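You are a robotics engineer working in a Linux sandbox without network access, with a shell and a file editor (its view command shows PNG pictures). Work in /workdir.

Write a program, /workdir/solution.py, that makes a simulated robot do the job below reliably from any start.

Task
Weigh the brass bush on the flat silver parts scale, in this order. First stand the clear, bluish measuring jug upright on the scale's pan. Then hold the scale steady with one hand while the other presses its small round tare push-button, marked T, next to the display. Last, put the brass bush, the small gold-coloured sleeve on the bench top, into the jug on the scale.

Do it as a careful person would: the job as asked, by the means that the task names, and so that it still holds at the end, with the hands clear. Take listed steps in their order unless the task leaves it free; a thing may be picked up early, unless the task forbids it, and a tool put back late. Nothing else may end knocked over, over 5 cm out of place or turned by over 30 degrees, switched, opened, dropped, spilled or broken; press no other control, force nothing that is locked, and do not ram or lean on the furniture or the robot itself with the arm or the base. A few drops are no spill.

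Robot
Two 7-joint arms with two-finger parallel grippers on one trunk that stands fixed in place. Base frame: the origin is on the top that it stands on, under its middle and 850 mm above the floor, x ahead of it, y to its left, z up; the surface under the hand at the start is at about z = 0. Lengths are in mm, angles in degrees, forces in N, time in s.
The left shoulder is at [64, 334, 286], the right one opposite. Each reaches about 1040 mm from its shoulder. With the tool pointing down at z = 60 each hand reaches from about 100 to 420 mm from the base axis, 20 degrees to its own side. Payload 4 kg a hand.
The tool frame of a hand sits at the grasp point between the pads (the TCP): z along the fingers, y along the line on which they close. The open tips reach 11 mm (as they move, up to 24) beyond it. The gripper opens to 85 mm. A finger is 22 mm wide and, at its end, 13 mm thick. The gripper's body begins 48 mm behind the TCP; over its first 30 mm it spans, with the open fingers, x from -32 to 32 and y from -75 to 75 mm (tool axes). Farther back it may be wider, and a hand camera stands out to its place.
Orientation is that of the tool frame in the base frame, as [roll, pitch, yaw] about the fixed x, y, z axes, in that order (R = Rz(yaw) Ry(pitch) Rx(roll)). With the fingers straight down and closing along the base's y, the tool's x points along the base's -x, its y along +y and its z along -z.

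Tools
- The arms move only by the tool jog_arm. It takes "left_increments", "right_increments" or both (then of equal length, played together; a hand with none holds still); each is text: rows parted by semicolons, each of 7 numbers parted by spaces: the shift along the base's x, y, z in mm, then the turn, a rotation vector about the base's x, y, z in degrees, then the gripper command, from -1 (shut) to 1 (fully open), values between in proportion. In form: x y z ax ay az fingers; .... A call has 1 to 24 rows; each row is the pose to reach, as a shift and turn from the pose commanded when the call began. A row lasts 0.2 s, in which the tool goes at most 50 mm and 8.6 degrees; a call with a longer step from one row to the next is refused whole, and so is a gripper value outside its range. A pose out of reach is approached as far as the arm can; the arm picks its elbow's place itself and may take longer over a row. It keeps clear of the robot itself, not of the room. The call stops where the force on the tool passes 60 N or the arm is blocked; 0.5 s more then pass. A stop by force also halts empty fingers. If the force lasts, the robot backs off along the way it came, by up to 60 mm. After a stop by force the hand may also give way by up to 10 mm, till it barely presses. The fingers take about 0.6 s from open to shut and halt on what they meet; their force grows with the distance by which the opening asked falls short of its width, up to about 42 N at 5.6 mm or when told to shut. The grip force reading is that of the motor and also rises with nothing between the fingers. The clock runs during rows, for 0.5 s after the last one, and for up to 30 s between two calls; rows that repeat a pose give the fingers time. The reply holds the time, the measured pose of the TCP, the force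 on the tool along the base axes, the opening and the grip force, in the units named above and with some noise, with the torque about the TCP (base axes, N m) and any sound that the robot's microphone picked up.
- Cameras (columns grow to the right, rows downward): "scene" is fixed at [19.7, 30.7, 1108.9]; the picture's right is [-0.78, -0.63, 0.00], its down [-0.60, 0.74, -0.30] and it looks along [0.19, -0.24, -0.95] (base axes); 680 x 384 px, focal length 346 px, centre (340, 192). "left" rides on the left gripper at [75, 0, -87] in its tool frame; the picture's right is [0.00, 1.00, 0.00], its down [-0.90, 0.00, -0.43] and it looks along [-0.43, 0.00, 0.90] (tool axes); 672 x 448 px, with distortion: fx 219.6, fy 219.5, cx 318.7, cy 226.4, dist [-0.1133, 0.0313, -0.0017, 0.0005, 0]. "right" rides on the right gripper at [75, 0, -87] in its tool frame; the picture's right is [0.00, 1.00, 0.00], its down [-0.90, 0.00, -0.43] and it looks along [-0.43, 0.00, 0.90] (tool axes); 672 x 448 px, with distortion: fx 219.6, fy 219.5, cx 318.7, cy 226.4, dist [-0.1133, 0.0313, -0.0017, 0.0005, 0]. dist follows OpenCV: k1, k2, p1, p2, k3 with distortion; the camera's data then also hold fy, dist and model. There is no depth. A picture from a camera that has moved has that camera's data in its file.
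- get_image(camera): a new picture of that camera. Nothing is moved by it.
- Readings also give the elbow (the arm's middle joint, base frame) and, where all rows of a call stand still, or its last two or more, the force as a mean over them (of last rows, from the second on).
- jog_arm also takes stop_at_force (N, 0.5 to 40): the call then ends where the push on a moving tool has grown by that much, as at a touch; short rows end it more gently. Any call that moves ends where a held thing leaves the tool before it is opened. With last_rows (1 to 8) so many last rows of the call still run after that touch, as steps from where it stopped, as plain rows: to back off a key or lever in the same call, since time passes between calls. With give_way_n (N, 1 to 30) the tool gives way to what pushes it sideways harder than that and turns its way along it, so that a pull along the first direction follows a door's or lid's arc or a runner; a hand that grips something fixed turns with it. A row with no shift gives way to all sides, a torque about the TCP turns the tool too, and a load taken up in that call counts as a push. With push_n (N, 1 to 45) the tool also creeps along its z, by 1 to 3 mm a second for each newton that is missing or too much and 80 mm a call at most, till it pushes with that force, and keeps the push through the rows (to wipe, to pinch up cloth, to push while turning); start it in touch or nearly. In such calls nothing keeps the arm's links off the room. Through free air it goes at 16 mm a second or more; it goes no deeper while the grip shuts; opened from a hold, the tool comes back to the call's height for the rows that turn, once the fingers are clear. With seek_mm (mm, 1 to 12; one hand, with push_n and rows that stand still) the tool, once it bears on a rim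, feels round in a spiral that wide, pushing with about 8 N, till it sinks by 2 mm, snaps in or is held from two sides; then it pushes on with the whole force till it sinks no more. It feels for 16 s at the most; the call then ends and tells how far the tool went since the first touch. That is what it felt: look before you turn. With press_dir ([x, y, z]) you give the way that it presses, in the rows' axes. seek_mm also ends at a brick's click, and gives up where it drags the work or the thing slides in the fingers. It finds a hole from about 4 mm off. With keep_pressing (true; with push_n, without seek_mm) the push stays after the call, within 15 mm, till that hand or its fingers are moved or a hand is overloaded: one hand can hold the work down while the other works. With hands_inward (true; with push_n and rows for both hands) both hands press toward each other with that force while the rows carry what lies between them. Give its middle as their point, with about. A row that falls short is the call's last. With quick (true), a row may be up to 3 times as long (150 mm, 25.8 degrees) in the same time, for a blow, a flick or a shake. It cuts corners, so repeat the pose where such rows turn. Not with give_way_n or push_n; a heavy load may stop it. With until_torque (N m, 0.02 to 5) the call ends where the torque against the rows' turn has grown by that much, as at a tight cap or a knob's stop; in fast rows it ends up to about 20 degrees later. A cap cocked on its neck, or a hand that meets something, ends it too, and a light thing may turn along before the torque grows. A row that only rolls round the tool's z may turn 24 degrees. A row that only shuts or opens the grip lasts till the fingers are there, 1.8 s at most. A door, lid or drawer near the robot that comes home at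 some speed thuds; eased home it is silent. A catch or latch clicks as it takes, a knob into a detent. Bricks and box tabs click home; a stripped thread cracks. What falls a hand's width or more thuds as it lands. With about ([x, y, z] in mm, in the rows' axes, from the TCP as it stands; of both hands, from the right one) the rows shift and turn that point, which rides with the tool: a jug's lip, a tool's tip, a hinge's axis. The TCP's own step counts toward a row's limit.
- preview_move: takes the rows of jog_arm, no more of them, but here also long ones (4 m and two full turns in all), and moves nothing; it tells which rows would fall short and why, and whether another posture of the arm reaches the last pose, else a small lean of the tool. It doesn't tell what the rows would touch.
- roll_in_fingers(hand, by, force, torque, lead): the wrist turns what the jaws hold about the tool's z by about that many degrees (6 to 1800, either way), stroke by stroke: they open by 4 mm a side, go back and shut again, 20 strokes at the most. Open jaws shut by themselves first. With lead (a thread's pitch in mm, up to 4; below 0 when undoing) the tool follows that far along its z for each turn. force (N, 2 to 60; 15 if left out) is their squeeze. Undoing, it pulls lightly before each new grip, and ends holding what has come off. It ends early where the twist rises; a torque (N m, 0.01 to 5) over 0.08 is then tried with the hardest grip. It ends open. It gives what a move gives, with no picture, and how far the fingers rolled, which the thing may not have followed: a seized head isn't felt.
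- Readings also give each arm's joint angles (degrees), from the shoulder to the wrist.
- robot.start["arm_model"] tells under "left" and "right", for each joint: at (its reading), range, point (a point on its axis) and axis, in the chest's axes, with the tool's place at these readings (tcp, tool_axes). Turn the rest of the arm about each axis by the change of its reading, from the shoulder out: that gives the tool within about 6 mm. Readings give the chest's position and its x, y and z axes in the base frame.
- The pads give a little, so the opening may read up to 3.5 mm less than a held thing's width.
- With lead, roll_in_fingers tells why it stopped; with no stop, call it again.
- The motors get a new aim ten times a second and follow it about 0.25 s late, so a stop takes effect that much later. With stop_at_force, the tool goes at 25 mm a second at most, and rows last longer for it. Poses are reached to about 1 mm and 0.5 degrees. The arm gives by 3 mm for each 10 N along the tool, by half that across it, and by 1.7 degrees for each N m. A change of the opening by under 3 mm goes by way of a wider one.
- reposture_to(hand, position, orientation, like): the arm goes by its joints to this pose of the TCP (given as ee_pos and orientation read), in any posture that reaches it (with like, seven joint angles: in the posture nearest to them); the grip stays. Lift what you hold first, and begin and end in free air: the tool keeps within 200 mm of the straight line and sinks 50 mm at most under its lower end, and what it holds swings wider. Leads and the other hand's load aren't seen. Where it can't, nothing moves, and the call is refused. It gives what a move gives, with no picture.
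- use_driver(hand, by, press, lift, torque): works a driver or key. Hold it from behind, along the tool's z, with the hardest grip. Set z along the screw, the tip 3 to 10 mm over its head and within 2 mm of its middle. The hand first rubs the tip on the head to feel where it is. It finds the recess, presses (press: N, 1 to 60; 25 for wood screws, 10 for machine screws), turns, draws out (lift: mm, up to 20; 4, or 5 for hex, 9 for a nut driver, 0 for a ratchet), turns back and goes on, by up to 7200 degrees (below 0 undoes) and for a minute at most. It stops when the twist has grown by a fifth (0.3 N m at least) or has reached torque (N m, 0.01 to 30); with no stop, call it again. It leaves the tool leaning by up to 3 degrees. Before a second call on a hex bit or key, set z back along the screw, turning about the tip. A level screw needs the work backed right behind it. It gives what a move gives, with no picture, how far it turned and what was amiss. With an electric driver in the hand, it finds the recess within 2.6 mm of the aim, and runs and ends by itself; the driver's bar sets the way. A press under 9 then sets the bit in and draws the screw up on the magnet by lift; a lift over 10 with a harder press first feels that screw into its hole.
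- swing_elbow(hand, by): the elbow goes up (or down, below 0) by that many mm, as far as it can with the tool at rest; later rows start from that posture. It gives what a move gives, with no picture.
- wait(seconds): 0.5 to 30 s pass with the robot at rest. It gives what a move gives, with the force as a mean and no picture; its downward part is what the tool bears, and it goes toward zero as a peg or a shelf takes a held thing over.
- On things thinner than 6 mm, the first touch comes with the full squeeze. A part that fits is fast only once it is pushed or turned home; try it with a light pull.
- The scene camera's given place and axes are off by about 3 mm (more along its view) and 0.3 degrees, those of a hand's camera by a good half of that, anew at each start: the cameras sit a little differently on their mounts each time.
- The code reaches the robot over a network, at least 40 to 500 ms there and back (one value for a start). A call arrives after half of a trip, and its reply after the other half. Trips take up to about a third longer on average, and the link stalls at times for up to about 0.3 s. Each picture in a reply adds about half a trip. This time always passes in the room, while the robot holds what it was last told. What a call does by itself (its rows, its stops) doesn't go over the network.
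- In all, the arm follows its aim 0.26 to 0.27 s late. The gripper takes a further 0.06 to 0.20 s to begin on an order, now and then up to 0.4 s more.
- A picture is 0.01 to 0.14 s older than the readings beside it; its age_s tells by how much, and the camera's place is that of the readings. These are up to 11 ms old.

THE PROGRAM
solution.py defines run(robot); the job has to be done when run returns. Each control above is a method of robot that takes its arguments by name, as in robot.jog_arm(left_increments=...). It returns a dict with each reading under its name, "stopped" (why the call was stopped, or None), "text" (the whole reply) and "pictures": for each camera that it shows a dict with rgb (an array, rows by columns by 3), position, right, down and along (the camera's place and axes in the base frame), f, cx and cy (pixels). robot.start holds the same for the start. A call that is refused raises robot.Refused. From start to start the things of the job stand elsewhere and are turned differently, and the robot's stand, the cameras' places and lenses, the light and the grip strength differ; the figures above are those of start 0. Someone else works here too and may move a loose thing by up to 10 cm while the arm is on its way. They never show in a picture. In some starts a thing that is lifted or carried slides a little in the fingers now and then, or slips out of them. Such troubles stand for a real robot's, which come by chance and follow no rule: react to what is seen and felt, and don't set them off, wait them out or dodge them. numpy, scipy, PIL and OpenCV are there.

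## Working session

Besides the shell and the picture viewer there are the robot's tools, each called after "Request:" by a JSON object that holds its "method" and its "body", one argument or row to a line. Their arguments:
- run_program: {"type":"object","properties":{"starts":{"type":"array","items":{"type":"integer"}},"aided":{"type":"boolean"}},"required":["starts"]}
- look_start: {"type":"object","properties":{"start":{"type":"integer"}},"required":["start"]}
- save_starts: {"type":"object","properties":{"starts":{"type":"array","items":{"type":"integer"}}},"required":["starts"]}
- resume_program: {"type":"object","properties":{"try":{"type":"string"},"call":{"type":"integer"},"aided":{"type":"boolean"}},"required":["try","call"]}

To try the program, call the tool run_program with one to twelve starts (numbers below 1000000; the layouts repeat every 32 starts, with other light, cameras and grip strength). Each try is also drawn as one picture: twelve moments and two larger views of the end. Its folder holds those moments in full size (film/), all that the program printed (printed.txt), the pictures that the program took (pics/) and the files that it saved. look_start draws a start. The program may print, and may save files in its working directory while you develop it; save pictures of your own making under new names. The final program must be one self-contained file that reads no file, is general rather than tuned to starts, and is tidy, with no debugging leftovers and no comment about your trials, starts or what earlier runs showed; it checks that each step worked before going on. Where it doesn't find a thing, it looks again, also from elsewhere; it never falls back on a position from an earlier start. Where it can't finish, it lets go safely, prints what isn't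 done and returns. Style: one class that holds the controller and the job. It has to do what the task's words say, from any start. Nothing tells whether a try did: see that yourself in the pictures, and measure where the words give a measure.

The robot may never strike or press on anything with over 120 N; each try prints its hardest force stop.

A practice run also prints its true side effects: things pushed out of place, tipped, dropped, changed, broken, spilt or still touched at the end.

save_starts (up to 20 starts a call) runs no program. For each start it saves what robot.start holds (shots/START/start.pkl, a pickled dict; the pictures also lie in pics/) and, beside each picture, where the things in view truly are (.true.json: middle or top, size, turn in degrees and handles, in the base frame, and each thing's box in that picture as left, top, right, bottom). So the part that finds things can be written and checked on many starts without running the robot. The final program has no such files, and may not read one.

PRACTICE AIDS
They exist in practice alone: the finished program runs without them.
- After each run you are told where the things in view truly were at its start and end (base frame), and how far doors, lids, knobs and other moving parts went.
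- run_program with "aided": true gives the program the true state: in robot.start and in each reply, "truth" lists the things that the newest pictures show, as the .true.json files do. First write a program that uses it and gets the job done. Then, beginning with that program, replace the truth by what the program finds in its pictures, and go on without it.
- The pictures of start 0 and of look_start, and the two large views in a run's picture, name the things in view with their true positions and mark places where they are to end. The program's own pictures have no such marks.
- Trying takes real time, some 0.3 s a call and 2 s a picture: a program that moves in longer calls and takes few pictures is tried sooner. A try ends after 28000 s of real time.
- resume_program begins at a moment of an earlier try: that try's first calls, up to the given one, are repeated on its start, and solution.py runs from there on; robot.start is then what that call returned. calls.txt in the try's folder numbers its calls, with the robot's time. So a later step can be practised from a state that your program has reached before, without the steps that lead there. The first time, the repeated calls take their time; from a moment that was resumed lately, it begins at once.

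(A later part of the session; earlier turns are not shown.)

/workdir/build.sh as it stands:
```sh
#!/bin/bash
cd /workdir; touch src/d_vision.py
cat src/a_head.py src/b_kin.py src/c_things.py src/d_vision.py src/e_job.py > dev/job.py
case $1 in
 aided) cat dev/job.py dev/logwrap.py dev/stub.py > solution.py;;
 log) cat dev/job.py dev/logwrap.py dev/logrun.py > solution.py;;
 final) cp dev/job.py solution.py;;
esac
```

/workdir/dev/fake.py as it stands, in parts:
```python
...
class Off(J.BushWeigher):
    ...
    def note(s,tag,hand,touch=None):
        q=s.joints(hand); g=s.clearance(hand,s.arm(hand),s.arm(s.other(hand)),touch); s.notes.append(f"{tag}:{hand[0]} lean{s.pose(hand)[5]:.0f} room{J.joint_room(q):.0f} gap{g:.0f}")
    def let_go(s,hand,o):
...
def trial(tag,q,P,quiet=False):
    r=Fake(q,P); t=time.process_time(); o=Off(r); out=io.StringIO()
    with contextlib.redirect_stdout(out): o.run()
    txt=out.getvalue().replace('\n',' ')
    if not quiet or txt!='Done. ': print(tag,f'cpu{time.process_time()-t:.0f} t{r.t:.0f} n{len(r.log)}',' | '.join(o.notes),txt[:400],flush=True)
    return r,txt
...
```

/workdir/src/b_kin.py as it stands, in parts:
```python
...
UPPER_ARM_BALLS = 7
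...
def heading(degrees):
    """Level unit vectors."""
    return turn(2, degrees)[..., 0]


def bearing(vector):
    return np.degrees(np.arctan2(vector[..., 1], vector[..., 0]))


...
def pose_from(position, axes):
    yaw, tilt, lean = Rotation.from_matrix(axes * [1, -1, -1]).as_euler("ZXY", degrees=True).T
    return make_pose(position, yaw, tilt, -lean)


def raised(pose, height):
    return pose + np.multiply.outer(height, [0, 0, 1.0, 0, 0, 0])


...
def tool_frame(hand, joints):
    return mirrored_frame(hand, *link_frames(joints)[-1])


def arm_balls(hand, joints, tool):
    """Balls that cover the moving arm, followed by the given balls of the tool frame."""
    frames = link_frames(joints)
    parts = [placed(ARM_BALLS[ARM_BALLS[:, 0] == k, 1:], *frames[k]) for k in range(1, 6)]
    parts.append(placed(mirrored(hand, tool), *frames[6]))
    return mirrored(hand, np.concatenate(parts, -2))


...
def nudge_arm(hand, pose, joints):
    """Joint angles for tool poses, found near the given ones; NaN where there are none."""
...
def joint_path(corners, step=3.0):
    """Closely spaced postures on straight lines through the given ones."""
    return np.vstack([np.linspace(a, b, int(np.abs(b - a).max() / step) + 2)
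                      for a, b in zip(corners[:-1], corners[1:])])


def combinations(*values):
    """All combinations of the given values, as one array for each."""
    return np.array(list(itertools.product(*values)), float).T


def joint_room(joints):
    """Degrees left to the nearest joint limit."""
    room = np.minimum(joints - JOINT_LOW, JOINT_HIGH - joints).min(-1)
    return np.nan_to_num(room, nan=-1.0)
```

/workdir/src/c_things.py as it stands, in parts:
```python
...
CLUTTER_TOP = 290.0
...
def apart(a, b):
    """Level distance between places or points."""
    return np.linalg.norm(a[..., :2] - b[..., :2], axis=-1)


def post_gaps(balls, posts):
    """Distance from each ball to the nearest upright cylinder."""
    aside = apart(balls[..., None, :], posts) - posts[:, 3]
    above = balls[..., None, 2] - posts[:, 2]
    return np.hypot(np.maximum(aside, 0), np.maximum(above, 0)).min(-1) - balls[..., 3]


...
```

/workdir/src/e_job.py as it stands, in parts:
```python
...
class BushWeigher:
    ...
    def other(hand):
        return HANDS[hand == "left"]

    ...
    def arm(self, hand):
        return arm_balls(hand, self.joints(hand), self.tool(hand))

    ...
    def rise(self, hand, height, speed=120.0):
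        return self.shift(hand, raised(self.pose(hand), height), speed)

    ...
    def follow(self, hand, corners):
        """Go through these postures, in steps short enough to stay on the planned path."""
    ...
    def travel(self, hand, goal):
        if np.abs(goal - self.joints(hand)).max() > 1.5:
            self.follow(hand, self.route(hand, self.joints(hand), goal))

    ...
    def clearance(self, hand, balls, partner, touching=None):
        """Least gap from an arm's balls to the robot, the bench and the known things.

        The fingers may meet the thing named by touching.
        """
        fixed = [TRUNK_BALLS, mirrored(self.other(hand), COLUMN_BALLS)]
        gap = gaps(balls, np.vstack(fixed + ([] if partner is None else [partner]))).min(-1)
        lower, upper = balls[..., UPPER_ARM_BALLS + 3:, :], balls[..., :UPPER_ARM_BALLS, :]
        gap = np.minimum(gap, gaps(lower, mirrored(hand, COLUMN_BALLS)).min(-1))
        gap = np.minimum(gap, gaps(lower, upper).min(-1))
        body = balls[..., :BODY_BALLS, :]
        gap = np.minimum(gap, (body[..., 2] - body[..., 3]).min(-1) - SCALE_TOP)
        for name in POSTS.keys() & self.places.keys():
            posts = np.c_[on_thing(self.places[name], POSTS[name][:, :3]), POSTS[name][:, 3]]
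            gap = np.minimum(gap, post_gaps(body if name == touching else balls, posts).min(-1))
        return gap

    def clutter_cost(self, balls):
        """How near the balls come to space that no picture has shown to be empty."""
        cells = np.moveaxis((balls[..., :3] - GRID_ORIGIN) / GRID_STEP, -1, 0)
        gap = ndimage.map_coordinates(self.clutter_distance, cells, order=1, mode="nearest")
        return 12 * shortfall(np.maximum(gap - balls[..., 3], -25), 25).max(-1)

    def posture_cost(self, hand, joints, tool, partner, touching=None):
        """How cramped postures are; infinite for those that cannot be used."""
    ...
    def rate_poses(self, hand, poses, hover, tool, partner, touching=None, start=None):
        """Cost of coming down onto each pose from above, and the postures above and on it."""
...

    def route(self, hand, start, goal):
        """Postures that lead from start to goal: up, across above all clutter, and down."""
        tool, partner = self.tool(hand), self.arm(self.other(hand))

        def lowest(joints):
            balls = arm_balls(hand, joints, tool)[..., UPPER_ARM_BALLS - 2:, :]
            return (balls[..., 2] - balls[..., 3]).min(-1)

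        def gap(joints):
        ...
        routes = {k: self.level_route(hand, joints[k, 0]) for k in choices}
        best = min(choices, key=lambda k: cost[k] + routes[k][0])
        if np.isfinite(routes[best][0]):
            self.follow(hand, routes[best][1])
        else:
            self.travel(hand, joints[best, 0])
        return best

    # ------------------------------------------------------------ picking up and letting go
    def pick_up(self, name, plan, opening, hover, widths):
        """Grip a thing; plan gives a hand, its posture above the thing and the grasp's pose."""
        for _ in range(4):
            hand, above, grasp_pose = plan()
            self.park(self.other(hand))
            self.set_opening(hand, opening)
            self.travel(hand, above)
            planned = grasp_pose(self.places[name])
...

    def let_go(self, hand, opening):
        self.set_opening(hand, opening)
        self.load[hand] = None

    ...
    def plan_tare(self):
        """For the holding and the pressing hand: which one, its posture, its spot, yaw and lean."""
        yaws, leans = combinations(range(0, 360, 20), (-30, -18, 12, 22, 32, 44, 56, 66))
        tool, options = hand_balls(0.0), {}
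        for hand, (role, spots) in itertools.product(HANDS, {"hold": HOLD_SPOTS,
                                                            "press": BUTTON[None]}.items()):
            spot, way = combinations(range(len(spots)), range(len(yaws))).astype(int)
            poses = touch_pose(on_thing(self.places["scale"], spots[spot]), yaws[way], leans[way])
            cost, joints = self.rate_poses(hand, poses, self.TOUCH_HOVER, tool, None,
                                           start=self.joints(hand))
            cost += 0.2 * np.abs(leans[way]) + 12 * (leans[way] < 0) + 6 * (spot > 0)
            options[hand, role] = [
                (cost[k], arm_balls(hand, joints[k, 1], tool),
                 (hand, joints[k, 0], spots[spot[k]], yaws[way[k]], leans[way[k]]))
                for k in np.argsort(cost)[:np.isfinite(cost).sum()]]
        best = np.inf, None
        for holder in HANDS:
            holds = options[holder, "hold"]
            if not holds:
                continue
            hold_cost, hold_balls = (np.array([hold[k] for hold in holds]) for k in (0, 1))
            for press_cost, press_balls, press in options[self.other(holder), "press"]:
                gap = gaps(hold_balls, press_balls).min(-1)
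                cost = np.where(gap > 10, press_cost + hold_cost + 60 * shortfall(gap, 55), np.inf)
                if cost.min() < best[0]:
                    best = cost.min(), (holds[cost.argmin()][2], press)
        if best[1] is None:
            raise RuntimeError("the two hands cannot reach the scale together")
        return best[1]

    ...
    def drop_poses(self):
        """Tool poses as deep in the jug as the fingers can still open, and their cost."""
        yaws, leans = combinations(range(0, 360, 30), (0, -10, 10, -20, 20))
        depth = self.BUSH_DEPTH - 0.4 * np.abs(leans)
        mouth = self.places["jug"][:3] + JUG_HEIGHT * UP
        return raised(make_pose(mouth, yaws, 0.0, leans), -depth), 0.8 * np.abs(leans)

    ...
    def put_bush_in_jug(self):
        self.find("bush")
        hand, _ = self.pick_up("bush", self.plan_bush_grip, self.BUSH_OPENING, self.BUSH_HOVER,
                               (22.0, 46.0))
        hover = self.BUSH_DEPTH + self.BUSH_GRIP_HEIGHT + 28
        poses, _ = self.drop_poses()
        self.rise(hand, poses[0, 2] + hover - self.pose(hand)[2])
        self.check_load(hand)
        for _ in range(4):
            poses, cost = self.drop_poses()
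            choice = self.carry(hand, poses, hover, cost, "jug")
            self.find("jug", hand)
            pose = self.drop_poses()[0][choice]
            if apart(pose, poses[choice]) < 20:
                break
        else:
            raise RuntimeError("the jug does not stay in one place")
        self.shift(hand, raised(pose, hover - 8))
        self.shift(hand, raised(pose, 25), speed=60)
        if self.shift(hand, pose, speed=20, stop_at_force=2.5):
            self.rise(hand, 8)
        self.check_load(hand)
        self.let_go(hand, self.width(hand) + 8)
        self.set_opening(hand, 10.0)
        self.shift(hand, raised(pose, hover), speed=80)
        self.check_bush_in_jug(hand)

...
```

```bash
cd /workdir; python3 - <<'E'
s=open('src/e_job.py').read()
a=s.index('    def route(self'); b=s.index('    # ------------------------------------------------------------ picking up')
s=s[:a]+'''    def lowest(self, hand, joints):
        """Height of the lowest point of the forearm, the hand and its load."""
        balls = arm_balls(hand, joints, self.tool(hand))[..., UPPER_ARM_BALLS - 2:, :]
        return (balls[..., 2] - balls[..., 3]).min(-1)

    def gap(self, hand, joints):
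        return self.clearance(hand, arm_balls(hand, joints, self.tool(hand)),
                              self.arm(self.other(hand)))

    def is_free(self, hand, corners, margin):
        """Whether a path keeps a margin, and its height, wherever its two ends do."""
        path = joint_path(corners)
        room, height = joint_room(path), self.lowest(hand, path)
        if (room.min() < min(2, room[[0, -1]].min())
                or height.min() < min(CLUTTER_TOP, height[[0, -1]].min() - 6)):
            return False
        gap = self.gap(hand, path)
        return gap.min() > min(margin, gap[[0, -1]].min() - 3)

    def way_up(self, hand, joints):
        """Postures from this one steeply up to above all clutter."""
        reach, angle, righting = combinations((0, 25, 55), range(0, 360, 45), (0, 12))
        corners = [joints]
        while self.lowest(hand, corners[-1]) < CLUTTER_TOP:
            pose = pose_from(*tool_frame(hand, corners[-1]))
            poses = np.tile(raised(pose, min(55, CLUTTER_TOP + 15 - self.lowest(hand, corners[-1]))),
                            (len(reach), 1))
            poses[:, :3] += reach[:, None] * heading(angle)
            poses[:, 5] -= np.clip(pose[5], -righting, righting)
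            options = nudge_arm(hand, poses, np.tile(corners[-1], (len(poses), 1)))
            cost = 0.1 * (reach + righting) + self.posture_cost(
                hand, options, self.tool(hand), self.arm(self.other(hand)))
            free = (options[k] for k in ranked(cost)
                    if self.is_free(hand, [corners[-1], options[k]], 12))
            corners.append(next(free, None))
            if corners[-1] is None or len(corners) > 12:
                self.failed_postures[hand].append(joints)
                raise RuntimeError(f"the {hand} arm has no way up")
        return self.straightened(hand, corners)

    def straightened(self, hand, corners):
        """Leave out the corners that hardly change a path."""
        def clutter(some):
            return self.clutter_cost(arm_balls(hand, joint_path(some), self.tool(hand))).max()

        kept, index = [corners[0]], 0
        while index < len(corners) - 1:
            for end in range(len(corners) - 1, index, -1):
                short = [corners[index], corners[end]]
                if end == index + 1 or (self.is_free(hand, short, 20)
                                        and clutter(short) < clutter(corners[index:end + 1]) + 2):
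                    break
            kept.append(corners[end])
            index = end
        return kept

    def way_across(self, hand, first, last):
        """Postures to pass between two high ones, so as to miss the robot itself."""
        spread = np.array([35, 25, 30, 25, 20, 25, 10.0]) * self.random.uniform(0.2, 1.5, (800, 1))
        vias = (first + last) / 2 + spread * self.random.normal(size=spread.shape)
        vias = vias[(joint_room(vias) > 8) & (self.lowest(hand, vias) > CLUTTER_TOP)]
        vias = vias[self.gap(hand, vias) > 35]
        length = np.linalg.norm(vias - first, axis=-1) + np.linalg.norm(vias - last, axis=-1)
        for detour in itertools.chain([[]], vias[np.argsort(length), None], zip(vias, vias[1:])):
            if self.is_free(hand, [first, *detour, last], 25):
                return list(detour)
        self.failed_postures[hand].append(last)
        raise RuntimeError(f"the {hand} arm has no free way")

    def route(self, hand, goal):
        """Postures that lead to goal: up, across above all clutter, and down."""
        start = self.joints(hand)
        track = tool_frame(hand, joint_path([start, goal]))[0]
        if (apart(track, track[-1]).max() < 110 and np.abs(goal - start).max() < 60
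                and self.is_free(hand, [start, goal], 20)):
            return [goal]
        up, down = self.way_up(hand, start), self.way_up(hand, goal)[::-1]
        return up[1:] + self.way_across(hand, up[-1], down[0]) + down

    def low_route(self, hand, goal):
        """Cost and postures of the best way to carry a load to goal, low over the bench."""
        start = self.joints(hand)
        ends = pose_from(*tool_frame(hand, np.array([start, goal])))
        yaws = np.unwrap(pose_from(*tool_frame(hand, joint_path([start, goal])))[:, 3], period=360)
        ends[:, 3] = yaws[[0, -1]]
        length = max(apart(*ends), 1.0)
        count = int(max(length / 150, np.abs(goal - start)[:6].max() / 35)) + 1
        climbs = [(0.0, 1.0)]
        if ends[1, 2] > ends[0, 2] + 40:
            climbs = [(max(1 - 220 / length, 0), max(1 - 150 / length, 0.01)),
                      (0.0, np.clip(1 - 150 / length, 0.01, 0.15))]
        best = np.inf, None
        for early, climb in enumerate(climbs):
            share = np.linspace(0, 1, max(count, 2) + 1)
            share = np.union1d(share[np.abs(share[:, None] - climb).min(-1) > 0.1], [0, *climb, 1])
            guide = start + np.outer(share, goal - start)
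            bow = np.outer(np.sin(np.pi * share), heading(bearing(ends[1] - ends[0]) + 90))
            for bulge in (0, -50, 50, -110, 110, -180, 180, -260, 260):
                poses = ends[0] + np.outer(share, ends[1] - ends[0])
                poses[:, :3] += bulge * bow
                poses[:, 2] = np.interp(share, climb, ends[:, 2])
                corners = nudge_arm(hand, poses, guide)
                if np.isnan(corners).any() or np.abs(np.diff(corners[:, :6], axis=0)).max() > 54:
                    continue
                cost = self.posture_cost(hand, joint_path(corners), self.tool(hand),
                                         self.arm(self.other(hand)))
                cost = (cost.max() + cost.mean()) / 2 + 0.05 * abs(bulge) + 6 * early
                if cost < best[0]:
                    best = cost, corners[1:]
        return best

    def carry(self, hand, poses, hover, extra_cost, touching=None):
        """Carry the load to above the best of these poses; returns that pose's index."""
        tool = self.tool(hand)
        cost, joints = self.rate_poses(hand, poses, hover, tool, self.arm(self.other(hand)),
                                       touching, self.joints(hand))
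        cost += extra_cost
        routes = {k: self.low_route(hand, joints[k, 0]) for k in ranked(cost)[:4]}
        if not routes:
            raise RuntimeError(f"the {hand} hand cannot reach the scale with its load")
        best = min(routes, key=lambda k: cost[k] + routes[k][0])
        if np.isfinite(routes[best][0]):
            self.follow(hand, routes[best][1])
        else:
            self.travel(hand, joints[best, 0])
        return best

'''+s[b:]
s=s.replace("self.route(hand, self.joints(hand), goal)","self.route(hand, goal)")
s=s.replace("for k in np.argsort(cost)[:np.isfinite(cost).sum()]]","for k in ranked(cost)]")
s=s.replace("""            gap = np.minimum(gap, post_gaps(body if name == touching else balls, posts).min(-1))
""","""            near = 2 * post_gaps(body, posts) if name == touching else post_gaps(balls, posts)
            gap = np.minimum(gap, near.min(-1))
""")
s=s.replace("""        poses, _ = self.drop_poses()
        self.rise(hand, poses[0, 2] + hover - self.pose(hand)[2])
""","""        self.rise(hand, 45.0, speed=70)
""")
s=s.replace("(-30, -18, 12, 22, 32, 44, 56, 66)","(-34, -24, -15, 24, 34, 44, 55, 66)").replace(" + 12 * (leans[way] < 0) + 6 *"," + 6 *")
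open('src/e_job.py','w').write(s)
s=open('src/c_things.py').read()
s+='''

def ranked(cost):
    """Indices of the finite costs, cheapest first."""
    return np.argsort(cost)[:np.isfinite(cost).sum()]
'''
open('src/c_things.py','w').write(s)
s=open('dev/fake.py').read()
s=s.replace('''f"{tag}:{hand[0]} lean{s.pose(hand)[5]:.0f} room{J.joint_room(q):.0f} gap{g:.0f}"''','''f"{tag}:{hand[0]} {s.pose(hand)[5]:.0f},{J.joint_room(q):.0f},{g:.0f}"''').replace("txt[:400]","txt[:160]")
s=s.replace("    def let_go(","    def low_route(s,h,g):\n        r=super().low_route(h,g); s.lr.append(r[0]); return r\n    def carry(s,*a):\n        s.lr=[]; r=super().carry(*a); s.notes.append('c%.0f'%min(s.lr)); return r\n    def let_go(")
open('dev/fake.py','w').write(s)
E
./build.sh aided; export OMP_NUM_THREADS=1 OPENBLAS_NUM_THREADS=1; (python3 dev/fake.py "range(16)" > dev/o1 2>&1 & python3 dev/fake.py "range(16,32)" > dev/o2 2>&1; wait); cat dev/o1 dev/o2
```

```text
0 cpu7 t123 n58 jug:r 0,25,134 | c0 | put:r -0,26,79 | hold:r -34,22,23 | press:l -24,53,25 | bush:r -0,53,47 | c8 | put:r -0,18,42 Done. 
1 cpu7 t115 n56 jug:r -0,30,119 | c0 | put:r 0,29,123 | hold:r -15,48,36 | press:l 44,44,41 | bush:r -0,26,66 | c9 | put:r 0,22,42 Done. 
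2 cpu7 t115 n57 jug:r -0,16,96 | c0 | put:r 0,21,124 | hold:r -15,38,35 | press:l 44,63,44 | bush:r -0,13,66 | c9 | put:r -0,18,42 Done. 
3 cpu8 t114 n54 jug:r -0,29,24 | c6 | put:r -0,21,72 | hold:r -15,17,35 | press:l 55,18,35 | bush:l -0,53,43 | c9 | put:l 0,41,42 Done. 
4 cpu8 t114 n55 jug:l -0,19,108 | c0 | put:l -0,24,67 | hold:r 44,23,42 | press:l 44,19,42 | bush:l -12,40,28 | c9 | put:l -0,45,42 Done. 
5 cpu8 t118 n57 jug:r 0,28,35 | c0 | put:r -0,44,37 | hold:r 44,32,26 | press:l -24,26,26 | bush:l -24,37,24 | c9 | put:l -0,15,42 Done. 
6 cpu8 t127 n60 jug:l -0,26,24 | c3 | put:l -0,16,83 | hold:l 55,21,33 | press:r 44,28,35 | bush:l 12,14,64 | c8 | put:l 10,9,47 Done. 
7 cpu7 t112 n55 jug:l -0,56,79 | c0 | put:l 0,28,84 | hold:r -34,24,23 | press:l -15,49,33 | bush:r -0,48,48 | c8 | put:r -0,18,42 Done. 
8 cpu10 t130 n62 jug:r 14,22,123 | c6 | put:r 14,18,64 | hold:l 44,29,24 | press:r 44,12,42 | bush:l -0,22,44 | c8 | put:l -0,46,42 Done. 
9 cpu7 t118 n57 jug:l -0,43,34 | c1 | put:l 0,35,98 | hold:r -34,21,22 | press:l -24,55,26 | bush:r -24,57,18 | c9 | put:r 0,16,42 Done. 
10 cpu8 t120 n58 jug:l -0,57,114 | c0 | put:l 0,22,121 | hold:l -34,33,23 | press:r -24,40,27 | bush:r -24,32,21 | c12 | put:r -0,57,42 Done. 
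11 cpu7 t129 n58 jug:r -0,14,65 | c0 | put:r 0,27,62 | hold:r -24,40,26 | press:l -24,41,32 | bush:r -12,27,33 | c8 | put:r -0,58,42 Done. 
12 cpu7 t103 n51 jug:r -0,41,80 | c0 | put:r -0,61,91 | hold:l -15,27,36 | press:r -34,58,27 | bush:l -0,62,53 | c9 | put:l 0,30,42 Done. 
13 cpu9 t117 n57 jug:l -0,52,57 | c0 | put:l -0,33,81 | hold:r -34,48,29 | press:l 55,17,16 | bush:r 0,58,51 | c9 | put:r -0,46,42 Done. 
14 cpu8 t134 n60 jug:r -0,52,53 | c2 | put:r -0,17,49 | hold:r -15,17,36 | press:l -34,17,40 | bush:l -12,23,64 | c8 | put:l -0,42,42 Done. 
15 cpu7 t121 n59 jug:r -0,29,142 | c0 | put:r -0,32,68 | hold:r 44,19,25 | press:l -24,52,21 | bush:l 0,24,66 | c8 | put:l -0,26,42 Done. 
16 cpu8 t119 n59 jug:r 0,22,126 | c4 | put:r -0,26,73 | hold:l 44,21,26 | press:r 55,14,30 | bush:r -12,63,28 | c8 | put:r 0,21,42 Done. 
17 cpu9 t130 n62 jug:l 0,13,70 | c0 | put:l -0,52,93 | hold:l -24,53,31 | press:r -34,45,39 | bush:l -24,53,38 | c15 | put:l -0,52,42 Done. 
18 cpu8 t108 n53 jug:l 0,19,114 | c0 | put:l 0,41,41 | hold:r 44,17,43 | press:l -24,53,38 | bush:l 12,50,48 | c8 | put:l -0,40,42 Done. 
19 cpu8 t114 n58 jug:r 0,55,113 | c0 | put:r 0,20,111 | hold:r -15,22,36 | press:l 44,43,43 | bush:l 12,26,55 | c8 | put:l 0,56,42 Done. 
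20 cpu8 t129 n59 jug:l 14,42,34 | c1 | put:l 14,23,141 | hold:r 44,23,31 | press:l -24,38,26 | bush:r -12,66,43 | c7 | put:r -0,21,42 Done. 
21 cpu9 t118 n59 jug:r 0,15,85 | c0 | put:r 0,27,63 | hold:r -34,46,23 | press:l -34,50,28 | bush:r 0,51,58 | c8 | put:r 0,28,42 Done. 
22 cpu7 t109 n56 jug:r -0,24,57 | c0 | put:r -0,27,114 | hold:r -15,42,36 | press:l 55,17,43 | bush:r 0,35,66 | c8 | put:r -0,13,42 Done. 
23 cpu7 t126 n58 jug:l -0,46,14 | c10 | put:l 0,22,105 | hold:r 44,19,26 | press:l -15,46,32 | bush:r -12,43,27 | c8 | put:r -0,31,42 Done. 
24 cpu8 t110 n55 jug:r -0,17,76 | c0 | put:r 0,51,64 | hold:l 44,25,26 | press:r -24,53,22 | bush:r 12,37,64 | c8 | put:r -0,47,42 Done. 
25 cpu7 t122 n58 jug:r -0,33,73 | c15 | put:r -0,26,98 | hold:r -15,38,35 | press:l 34,26,27 | bush:r -24,19,47 | c10 | put:r -0,11,42 Done. 
26 cpu7 t116 n55 jug:l -0,18,108 | c0 | put:l -0,49,110 | hold:r 44,17,46 | press:l -24,25,38 | bush:l 12,42,64 | c8 | put:l -0,50,42 Done. 
27 cpu8 t117 n57 jug:l 0,28,141 | c0 | put:l 0,59,135 | hold:r 44,14,35 | press:l -15,52,34 | bush:l -24,26,47 | c7 | put:l -0,58,42 Done. 
28 cpu7 t100 n49 jug:r 0,57,90 | c0 | put:r -0,40,64 | hold:r -34,40,23 | press:l -24,21,36 | bush:r -12,63,48 | c12 | put:r -0,32,42 Done. 
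29 cpu8 t105 n54 jug:r -0,50,164 | c0 | put:r 0,24,70 | hold:r 44,15,35 | press:l 44,35,45 | bush:l -0,45,39 | c9 | put:l -0,60,42 Done. 
30 cpu12 t126 n63 jug:r -0,17,78 | c7 | put:r -0,20,121 | hold:l 55,19,29 | press:r 66,13,23 | bush:r 0,53,39 | c5 | put:r 10,16,47 Setback: the right arm has no free way. Setback: the right arm has no way up. Done. 
31 cpu8 t132 n60 jug:r -0,52,85 | c0 | put:r 0,22,56 | hold:r -24,21,40 | press:l 44,31,43 | bush:r -24,19,47 | c22 | put:r -0,10,42 Done. 
```

```bash
cd /workdir && wc -l src/* dev/* && cat build.sh && cat src/a_head.py src/b_kin.py
```

```text
      13 src/a_head.py
     224 src/b_kin.py
      75 src/c_things.py
       0 src/d_vision.py
     595 src/e_job.py
    1177 dev/a.png
    2947 dev/b.png
      45 dev/exp2.py
      15 dev/exp3.py
      31 dev/exp_base.py
      79 dev/fake.py
     907 dev/job.py
     185 dev/k.py
      41 dev/lib.py
      40 dev/logwrap.py
      16 dev/o1
      16 dev/o2
   11886 dev/sheet0.png
   11130 dev/sheet1.png
   12139 dev/sheet2.png
   11059 dev/sheet3.png
      30 dev/stub.py
      11 dev/summ.py
   52661 total
#!/bin/bash
cd /workdir; touch src/d_vision.py
cat src/a_head.py src/b_kin.py src/c_things.py src/d_vision.py src/e_job.py > dev/job.py
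case $1 in
 aided) cat dev/job.py dev/logwrap.py dev/stub.py > solution.py;;
 log) cat dev/job.py dev/logwrap.py dev/logrun.py > solution.py;;
 final) cp dev/job.py solution.py;;
esac
"""Weigh the brass bush: jug onto the scale, tare while holding the scale, bush into the jug.

Lengths are in mm, angles in degrees and forces in N, all in the robot's base frame.
"""
import itertools

import cv2
import numpy as np
from scipy import ndimage, optimize
from scipy.spatial.transform import Rotation

HANDS = ("left", "right")
UP = np.array([0.0, 0.0, 1.0])

# ---------------------------------------------------------------- the robot's shape
# The left arm, stretched upward; the right arm is its mirror image.
MIRROR = {"left": np.array([1.0, 1.0, 1.0]), "right": np.array([1.0, -1.0, 1.0])}
SHOULDER = np.array([60.0, 330.0, 285.7])
JOINT_STEPS = np.array([[0, 0, 0], [0, 0, 0], [0, 11.8, 210.4], [0, 0, 210.4],
                        [0, -12.8, 208.4], [0, 0, 105.9], [0, -0.3, 309.5]])
UPPER_ARM, FOREARM, WRIST_TO_TCP = 420.8, 314.3, 309.5
JOINT_LOW = np.array([-175.0, -126, -175, 2, -175, -117, -175])
JOINT_HIGH = np.array([175.0, 126, 175, 145, 175, 117, 175])
TIP_REACH, TIP_HALF_WIDTH, FULL_OPENING = 24.0, 11.0, 85.0

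# Balls that cover an arm: link, then x, y, z and radius in that link's frame.
ARM_BALLS = np.array([
    [1, 0, 18, 85, 56], [1, 0, 12, 150, 52], [2, 0, 0, 0, 52], [2, 0, 0, 65, 52],
    [2, 0, 8, 135, 56], [2, 0, 18, 210, 56], [2, 0, -34, 210, 56],
    [3, 0, -34, 75, 46], [3, 0, -20, 145, 44], [4, 0, 0, 0, 42], [4, 0, -8, 55, 44],
    [4, 0, 18, 106, 46], [4, 0, -18, 106, 46], [5, 0, 10, 55, 44], [5, 0, 0, 105, 43]])
UPPER_ARM_BALLS = 7
# Balls that cover the gripper's body and its cameras, in the tool frame.
PALM_BALLS = np.array([
    [0, 0, -170, 44], [50, 24, -182, 33], [50, -24, -182, 33], [0, 0, -128, 43],
    [-38, 0, -135, 22], [0, 0, -90, 42], [0, 44, -78, 27], [0, -44, -78, 27], [78, 0, -94, 25]])
BODY_BALLS = len(ARM_BALLS) + len(PALM_BALLS)

ARM_STYLES = np.array(list(itertools.product((0, -15, 15, -35, 35), (1, -1), (1, -1))))
PARKED = np.array([-25.0, 0, 0, 90, 0, 90, 0])


def ball_chain(start, end, radius, spacing=None):
    """Balls (x, y, z, radius) along a line."""
    count = int(np.linalg.norm(np.subtract(end, start)) / (spacing or radius)) + 2
    return np.c_[np.linspace(start, end, count), np.full(count, radius)]


TRUNK_BALLS = np.vstack(
    [[[0, 0, 15, 60], [-135, 0, 830, 95]],
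     ball_chain((45, 0, 85), (-100, 0, 95), 44, 36),
     ball_chain((-10, 0, 120), (-155, 0, 740), 24, 28)])
COLUMN_BALLS = np.vstack([ball_chain((60, 330, 20), (60, 330, 200), 54, 46),
                          [[60, 352, 280, 58], [60, 310, 280, 58]]])


def mirrored(hand, balls):
    return balls * np.append(MIRROR[hand], 1.0)


def hand_balls(opening):
    """Balls that cover the gripper at this opening, in the tool frame."""
    half, ahead = opening / 2, TIP_REACH - 13 * (opening / FULL_OPENING) ** 3
    fingers = [[0, side * y, z, r] for side in (1, -1) for y, z, r in (
        (half + 4, ahead - 13, 13), (half + 8, ahead - 34, 17), (half + 18, ahead - 55, 21),
        (38 + half / 2, -52, 19), (half / 2 + 6, -48, 23))]
    return np.vstack([PALM_BALLS, fingers])


# ---------------------------------------------------------------- geometry and kinematics
def turn(axis, degrees):
    """Rotation matrices about the coordinate axis 0, 1 or 2."""
    angle = np.radians(degrees)
    i, j = (axis + 1) % 3, (axis + 2) % 3
    matrix = np.zeros(np.shape(angle) + (3, 3))
    matrix[..., axis, axis] = 1
    matrix[..., i, i] = matrix[..., j, j] = np.cos(angle)
    matrix[..., j, i] = np.sin(angle)
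    matrix[..., i, j] = -matrix[..., j, i]
    return matrix


def apply(matrix, vector):
    return np.einsum("...ij,...j->...i", matrix, vector)


def unit(vector):
    return vector / np.maximum(np.linalg.norm(vector, axis=-1, keepdims=True), 1e-9)


def wrap(degrees):
    return (degrees + 180.0) % 360.0 - 180.0


def heading(degrees):
    """Level unit vectors."""
    return turn(2, degrees)[..., 0]


def bearing(vector):
    return np.degrees(np.arctan2(vector[..., 1], vector[..., 0]))


def make_pose(position, yaw, tilt=0.0, lean=0.0):
    """Tool poses as x, y, z, yaw, tilt, lean.

    The fingers point down with the hand's camera toward yaw; lean swings them toward that
    side, tilt swings them along the line on which they close.
    """
    position = np.asarray(position, float)
    return np.stack(np.broadcast_arrays(*np.moveaxis(position, -1, 0), yaw, tilt, lean), -1)


def pose_axes(pose):
    return (turn(2, pose[..., 3]) @ turn(0, pose[..., 4]) @ turn(1, -pose[..., 5])
            @ np.diag([1.0, -1.0, -1.0]))


def pose_from(position, axes):
    yaw, tilt, lean = Rotation.from_matrix(axes * [1, -1, -1]).as_euler("ZXY", degrees=True).T
    return make_pose(position, yaw, tilt, -lean)


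def raised(pose, height):
    return pose + np.multiply.outer(height, [0, 0, 1.0, 0, 0, 0])


def placed(balls, position, axes):
    """Balls given in a frame, for one or many poses of that frame."""
    centres = balls[:, :3] @ np.swapaxes(axes, -1, -2) + np.asarray(position)[..., None, :]
    radii = np.broadcast_to(balls[:, 3:], centres.shape[:-1] + (1,))
    return np.concatenate([centres, radii], -1)


def gaps(balls, others):
    """Distance from each ball to the nearest of the others."""
    centres, targets = balls[..., :3], np.swapaxes(others[..., :3], -1, -2)
    squared = ((centres ** 2).sum(-1)[..., None] - 2 * centres @ targets
               + (targets ** 2).sum(-2)[..., None, :])
    return (np.sqrt(np.maximum(squared, 0)) - others[..., None, :, 3]).min(-1) - balls[..., 3]


def link_frames(joints):
    """Origins and axes of the left arm's links; the last is the tool frame."""
    angles = joints * [-1, 1, 1, 1, 1, 1, 1] + [0, 0, 0, 0, 0, 0, 180]
    origin, axes, frames = SHOULDER, np.eye(3), []
    for k, step in enumerate(JOINT_STEPS):
        origin = origin + axes @ step
        axes = axes @ turn(1 if k % 2 else 2, angles[..., k])
        frames.append((origin, axes))
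    return frames


def mirrored_frame(hand, position, axes):
    return position * MIRROR[hand], axes * np.outer(MIRROR[hand], MIRROR[hand])


def tool_frame(hand, joints):
    return mirrored_frame(hand, *link_frames(joints)[-1])


def arm_balls(hand, joints, tool):
    """Balls that cover the moving arm, followed by the given balls of the tool frame."""
    frames = link_frames(joints)
    parts = [placed(ARM_BALLS[ARM_BALLS[:, 0] == k, 1:], *frames[k]) for k in range(1, 6)]
    parts.append(placed(mirrored(hand, tool), *frames[6]))
    return mirrored(hand, np.concatenate(parts, -2))


def zyz_angles(matrix, sign):
    """Angles a, b, c of Rz(a) Ry(b) Rz(c), with b of the given sign."""
    first = np.arctan2(sign * matrix[..., 1, 2], sign * matrix[..., 0, 2])
    last = np.arctan2(sign * matrix[..., 2, 1], -sign * matrix[..., 2, 0])
    return np.degrees([first, sign * np.arccos(np.clip(matrix[..., 2, 2], -1, 1)), last])


def solve_arm(hand, pose, style):
    """Joint angles for tool poses, NaN where there are none.

    A style is the elbow's swing from its highest place and the signs of joints 2 and 6.
    """
    position, axes = mirrored_frame(hand, pose[..., :3], pose_axes(pose))
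    swing, shoulder_sign, wrist_sign = np.moveaxis(np.asarray(style, float), -1, 0)
    swing = np.radians(swing)[..., None]
    wrist = position - WRIST_TO_TCP * axes[..., 2] - SHOULDER
    for _ in range(3):
        span = np.linalg.norm(wrist, axis=-1)
        cosine = (span ** 2 - UPPER_ARM ** 2 - FOREARM ** 2) / (2 * UPPER_ARM * FOREARM)
        bend = np.arccos(np.clip(cosine, -1, 1))
        lift = np.arctan2(FOREARM * np.sin(bend), UPPER_ARM + FOREARM * np.cos(bend))[..., None]
        along = unit(wrist)
        side = unit(np.cross(UP, along))
        outward = np.cos(swing) * np.cross(along, side) + np.sin(swing) * side
        upper = np.cos(lift) * along + np.sin(lift) * outward
        hinge = np.cross(outward, along)
        elbow_axes = np.stack([np.cross(hinge, upper), hinge, upper], -1)
        q1, q2, q3 = zyz_angles(elbow_axes, shoulder_sign)
        q4 = np.broadcast_to(np.degrees(bend), q1.shape)
        rest = np.swapaxes(elbow_axes @ turn(1, q4), -1, -2) @ axes @ turn(2, 180.0)
        joints = np.stack([-q1, q2, q3, q4, *zyz_angles(rest, wrist_sign)], -1)
        miss = position - link_frames(joints)[-1][0]
        wrist = wrist + miss
    return np.where(np.linalg.norm(miss, axis=-1, keepdims=True) < 4.0, joints, np.nan)


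def nudge_arm(hand, pose, joints):
    """Joint angles for tool poses, found near the given ones; NaN where there are none."""
    position, axes = mirrored_frame(hand, pose[..., :3], pose_axes(pose))
    for _ in range(7):
        frames = link_frames(joints)
        tcp, facing = frames[-1]
        spins = [frame[..., 1 if k % 2 else 2] * (1 if k else -1)
                 for k, (_, frame) in enumerate(frames)]
        jacobian = np.stack([np.concatenate([np.cross(spin, tcp - origin), 300 * spin], -1)
                             for spin, (origin, _) in zip(spins, frames)], -1)
        miss = np.concatenate([position - tcp, 150 * np.cross(facing, axes, axis=-2).sum(-1)], -1)
        transposed = np.swapaxes(jacobian, -1, -2)
        step = transposed @ np.linalg.solve(jacobian @ transposed + 100 * np.eye(6), miss[..., None])
        joints = joints + np.clip(np.degrees(step[..., 0]), -20, 20)
    return np.where(np.linalg.norm(miss, axis=-1, keepdims=True) < 2.0, joints, np.nan)


def joint_path(corners, step=3.0):
    """Closely spaced postures on straight lines through the given ones."""
    return np.vstack([np.linspace(a, b, int(np.abs(b - a).max() / step) + 2)
                      for a, b in zip(corners[:-1], corners[1:])])


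def combinations(*values):
    """All combinations of the given values, as one array for each."""
    return np.array(list(itertools.product(*values)), float).T


def joint_room(joints):
    """Degrees left to the nearest joint limit."""
    room = np.minimum(joints - JOINT_LOW, JOINT_HIGH - joints).min(-1)
    return np.nan_to_num(room, nan=-1.0)
```

```bash
cd /workdir && cat src/c_things.py && cat dev/logwrap.py dev/stub.py dev/lib.py
```

```text
# ---------------------------------------------------------------- the things of the job
# A thing's place is x, y, z of the middle of its foot and its yaw.
SCALE_HALF, SCALE_CORNER, SCALE_TOP = np.array([85.0, 110.0]), 18.0, 18.0
PAN = np.array([0.0, 18.0, SCALE_TOP])
BUTTON, BUTTON_RADIUS = np.array([54.7, -86.2, 21.0]), 9.0
DISPLAY, DISPLAY_HALF = np.array([0.0, -86.0, SCALE_TOP]), np.array([30.0, 12.0])
HOLD_SPOTS = np.array([[-62, -86, SCALE_TOP], [-60, 97, SCALE_TOP], [60, 97, SCALE_TOP]])

# The jug's yaw points along its handle; the spout is opposite.
JUG_HEIGHT, JUG_RIM, JUG_FOOT, JUG_SPOUT = 145.0, 60.0, 49.0, 72.0
JUG_SLOPE = np.degrees(np.arctan((JUG_RIM - JUG_FOOT) / JUG_HEIGHT))
JUG_BALLS = np.array(
    [[*(JUG_FOOT + z / 13 - 25) * heading(angle)[:2], z, 29]
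     for z in (22, 70, 120) for angle in range(0, 360, 60)]
    + [[-52, 0, 130, 22], [80, 0, 118, 22], [93, 0, 85, 18], [93, 0, 50, 18]])

BUSH_HEIGHT, BUSH_BORE, BUSH_SLEEVE, BUSH_FLANGE = 32.0, 10.0, 15.0, 20.0

# Upright cylinders that enclose a thing: x, y, top and radius in its own frame.
POSTS = {"jug": np.array([[0, 0, JUG_HEIGHT, 61], [74, 0, 134, 13], [92, 0, 132, 13],
                          [-58, 0, JUG_HEIGHT, 15]]),
         "bush": np.array([[0, 0, BUSH_HEIGHT, BUSH_FLANGE]])}

CLUTTER_TOP = 290.0
GRID_STEP, GRID_ORIGIN, GRID_SHAPE = 20.0, np.array([-500.0, -1100.0, 30.0]), (76, 111, 13)


def on_thing(place, offset):
    """Base-frame points from points in a thing's own frame."""
    return place[..., :3] + apply(turn(2, place[..., 3]), np.asarray(offset, float))


def within_thing(place, point):
    """Points in a thing's own frame from base-frame points."""
    return (point - place[:3]) @ turn(2, place[3])


def apart(a, b):
    """Level distance between places or points."""
    return np.linalg.norm(a[..., :2] - b[..., :2], axis=-1)


def post_gaps(balls, posts):
    """Distance from each ball to the nearest upright cylinder."""
    aside = apart(balls[..., None, :], posts) - posts[:, 3]
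    above = balls[..., None, 2] - posts[:, 2]
    return np.hypot(np.maximum(aside, 0), np.maximum(above, 0)).min(-1) - balls[..., 3]


def pinch_pose(jug, grasp):
    """Tool poses that pinch the jug's wall; a grasp is angle from the handle, side and lean."""
    angle, side, lean = grasp
    outward = jug[..., 3] + angle
    position = jug[..., :3] + (JUG_RIM - 2.5) * heading(outward) + (JUG_HEIGHT - 6) * UP
    return make_pose(position, outward + 90 * side, JUG_SLOPE * side, lean)


def touch_pose(point, yaw, lean):
    """Tool poses that put the lowest edge of the shut fingertips on a point."""
    pose = make_pose(point, yaw, 0.0, lean)
    edge = np.stack(np.broadcast_arrays(-TIP_HALF_WIDTH * np.sign(lean), 0.0, TIP_REACH), -1)
    pose[..., :3] -= apply(pose_axes(pose), edge)
    return pose


def shortfall(value, enough):
    """0 where a value is large enough, rising to 1 as it falls to zero."""
    return np.maximum(1 - value / enough, 0) ** 2


def ranked(cost):
    """Indices of the finite costs, cheapest first."""
    return np.argsort(cost)[:np.isfinite(cost).sum()]


class LogRobot:
    """Dev only: logs every call, keeps the truth."""
    def __init__(s,robot):
        s.r=robot; s.start=robot.start; s.Refused=robot.Refused; s.T={}; s.n=0; s.shots=[]; s.upd(robot.start,'start'); s.state=robot.start
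    def upd(s,r,tag):
        t=r.get('truth'); s.seen=set()
        if t:
            for x in (t['things'] if isinstance(t,dict) else t):
                n=x['name']; s.seen.add(n)
                if n in('measuring jug','parts scale','brass bush') and n in s.T and (np.abs(np.subtract(x['centre'],s.T[n]['centre'])).max()>2 or x['tilt']!=s.T[n]['tilt']): print('      truth',n,x['centre'],x['yaw'],x['tilt'])
                s.T[n]=x
    def __getattr__(s,name):
        f=getattr(s.r,name)
        def call(**kw):
            import time
            s.n+=1; t0=time.process_time()
            try: r=f(**kw)
            except s.Refused as e:
                print(s.n,name,'REFUSED',str(e)[:300],kw); raise
            h=kw.get('hand') or ('left' if 'left_increments' in kw else 'right' if 'right_increments' in kw else None)
            extra={k:v for k,v in r.items() if not k.startswith(('left_','right_','chest','stopped')) and k not in('text','t','truth','pictures','taken') and 'allow a turn' not in k}
            I=lambda v:'['+' '.join('%d'%round(a) for a in v)+']'
            if name=='get_image': print(s.n,'pic',kw['camera'])
            elif h:
                dq=' dq=%d'%np.abs(np.subtract(kw['like'],r[h+'_joint angles'])).max() if 'like' in kw else ''
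                print(s.n,'t%.0f'%r['t'],name[:3],h[0],I(r[h+'_ee_pos']),'q',I(r[h+'_joint angles'])+dq,'F',I(r[h+'_contact_force']),'w',r[h+'_gripper_width'],('STOP '+r['stopped'][:90] if 'as much as was asked' not in r['stopped'] else 'touch') if r['stopped'] else '',extra or '')
            else: print(s.n,name,extra or '')
            if name!='get_image' and name!='preview_move': s.state=r
            s.upd(r,name)
            if name=='get_image':
                s.shots.append(dict(n=s.n,camera=kw['camera'],pic=r['pictures'][kw['camera']],state={k:v for k,v in s.state.items() if k.startswith(('left_','right_'))},truth={k:s.T[k] for k in ('measuring jug','jug','parts scale','brass bush') if k in s.T},seen=sorted(s.seen),tag=getattr(s,'tag',None) if 'tag' in s.__dict__ else None))
            return r
        return call
    def save(s):
        import pickle
        for x in s.shots:
            if 'rgb' in x['pic']: x['pic']=dict(x['pic']); x['pic']['png']=cv2.imencode('.png',x['pic'].pop('rgb'))[1]
        pickle.dump(s.shots,open('shots.pkl','wb'))


class Aided(BushWeigher):
    def truth_place(s,name):
        T=s.robot.T
        if name=='scale': t=T['parts scale']; return np.array([*t['centre'][:2],0,t['yaw']],float)
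        if name=='bush': t=T['brass bush']; return np.array([*t['centre'][:2],t['foot_top_z'][0],0],float)
        t=T['measuring jug']; return np.array([*(np.array(t['centre'])-14.5*heading(t['yaw']))[:2],t['foot_top_z'][0],t['yaw']],float)
    def survey(s):
        s.clutter_distance=np.full(GRID_SHAPE,300.)
        for n in ('scale','jug','bush'):
            try: s.places[n]=s.truth_place(n)
            except KeyError: pass
    def find(s,name,*hands):
        s.robot.tag=name
        for c in (*hands,'scene'): s.robot.get_image(camera=c)
        s.places[name]=s.truth_place(name)
    def check_display(s,*hands):
        s.robot.tag='display0'
        for c in hands: s.robot.get_image(camera=c)
    def check_bush_in_jug(s,hand):
        s.robot.tag='injug'
        for c in (hand,'scene'): s.robot.get_image(camera=c)

def run(robot):
    r=LogRobot(robot)
    try:
        Aided(r).run(); r.tag='end'
        for c in ('scene','left','right'): r.get_image(camera=c)
    finally: r.save()
import json,pickle,numpy as np,cv2
from PIL import Image
def loadpic(path):
    p=json.load(open(path+'.json'))
    for k in ['position','right','down','along','dist']:
        if k in p: p[k]=np.array(p[k],float)
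    p['rgb']=np.array(Image.open(path+'.png').convert('RGB'))
    return p
def project(p,X):
    d=np.asarray(X,float)-p['position']
    z=np.maximum(d@p['along'],1e-3); x=d@p['right']/z; y=d@p['down']/z
    if p.get('dist') is not None:
        k1,k2,p1,p2,k3=p['dist']; r2=x*x+y*y; g=1+r2*(k1+r2*(k2+r2*k3))
        x,y=x*g+2*p1*x*y+p2*(r2+2*x*x), y*g+p1*(r2+2*y*y)+2*p2*x*y
    return np.stack([p['f']*x+p['cx'],p.get('fy',p['f'])*y+p['cy']],-1)
def rect(p,o,u,v,nu,nv,step):
    a=(np.arange(nu)-(nu-1)/2)*step; b=(np.arange(nv)-(nv-1)/2)*step
    X=np.array(o,float)+a[None,:,None]*np.array(u,float)+b[:,None,None]*np.array(v,float)
    uv=project(p,X).astype(np.float32)
    return cv2.remap(p['rgb'],uv[...,0],uv[...,1],cv2.INTER_CUBIC)
def truth(s):
    T={}
    for c in ['scene','left','right']:
        for t in json.load(open(f'/workdir/shots/{s}/pics/000_{c}.true.json'))['things']: T.setdefault(t['name'],t)
    return T
def start(s): return pickle.load(open(f'/workdir/shots/{s}/start.pkl','rb'))
def grid(im,step,every=20):
    im=im.copy(); h,w=im.shape[:2]
    for k in range(-20,21):
        x=int(round((w-1)/2+k*every/step)); y=int(round((h-1)/2+k*every/step))
        c=(255,0,0) if k==0 else (0,255,0)
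        if 0<=x<w: im[::3,x]=c
        if 0<=y<h: im[y,::3]=c
    return im
def sheet(ims,cols,path):
    h=max(i.shape[0] for i in ims); w=max(i.shape[1] for i in ims); rows=(len(ims)+cols-1)//cols
    S=np.zeros((rows*h,cols*w,3),np.uint8)
    for k,i in enumerate(ims):
        if i.ndim==2: i=np.dstack([i]*3)
        S[(k//cols)*h:(k//cols)*h+i.shape[0],(k%cols)*w:(k%cols)*w+i.shape[1]]=i
    Image.fromarray(S).save(path)
```

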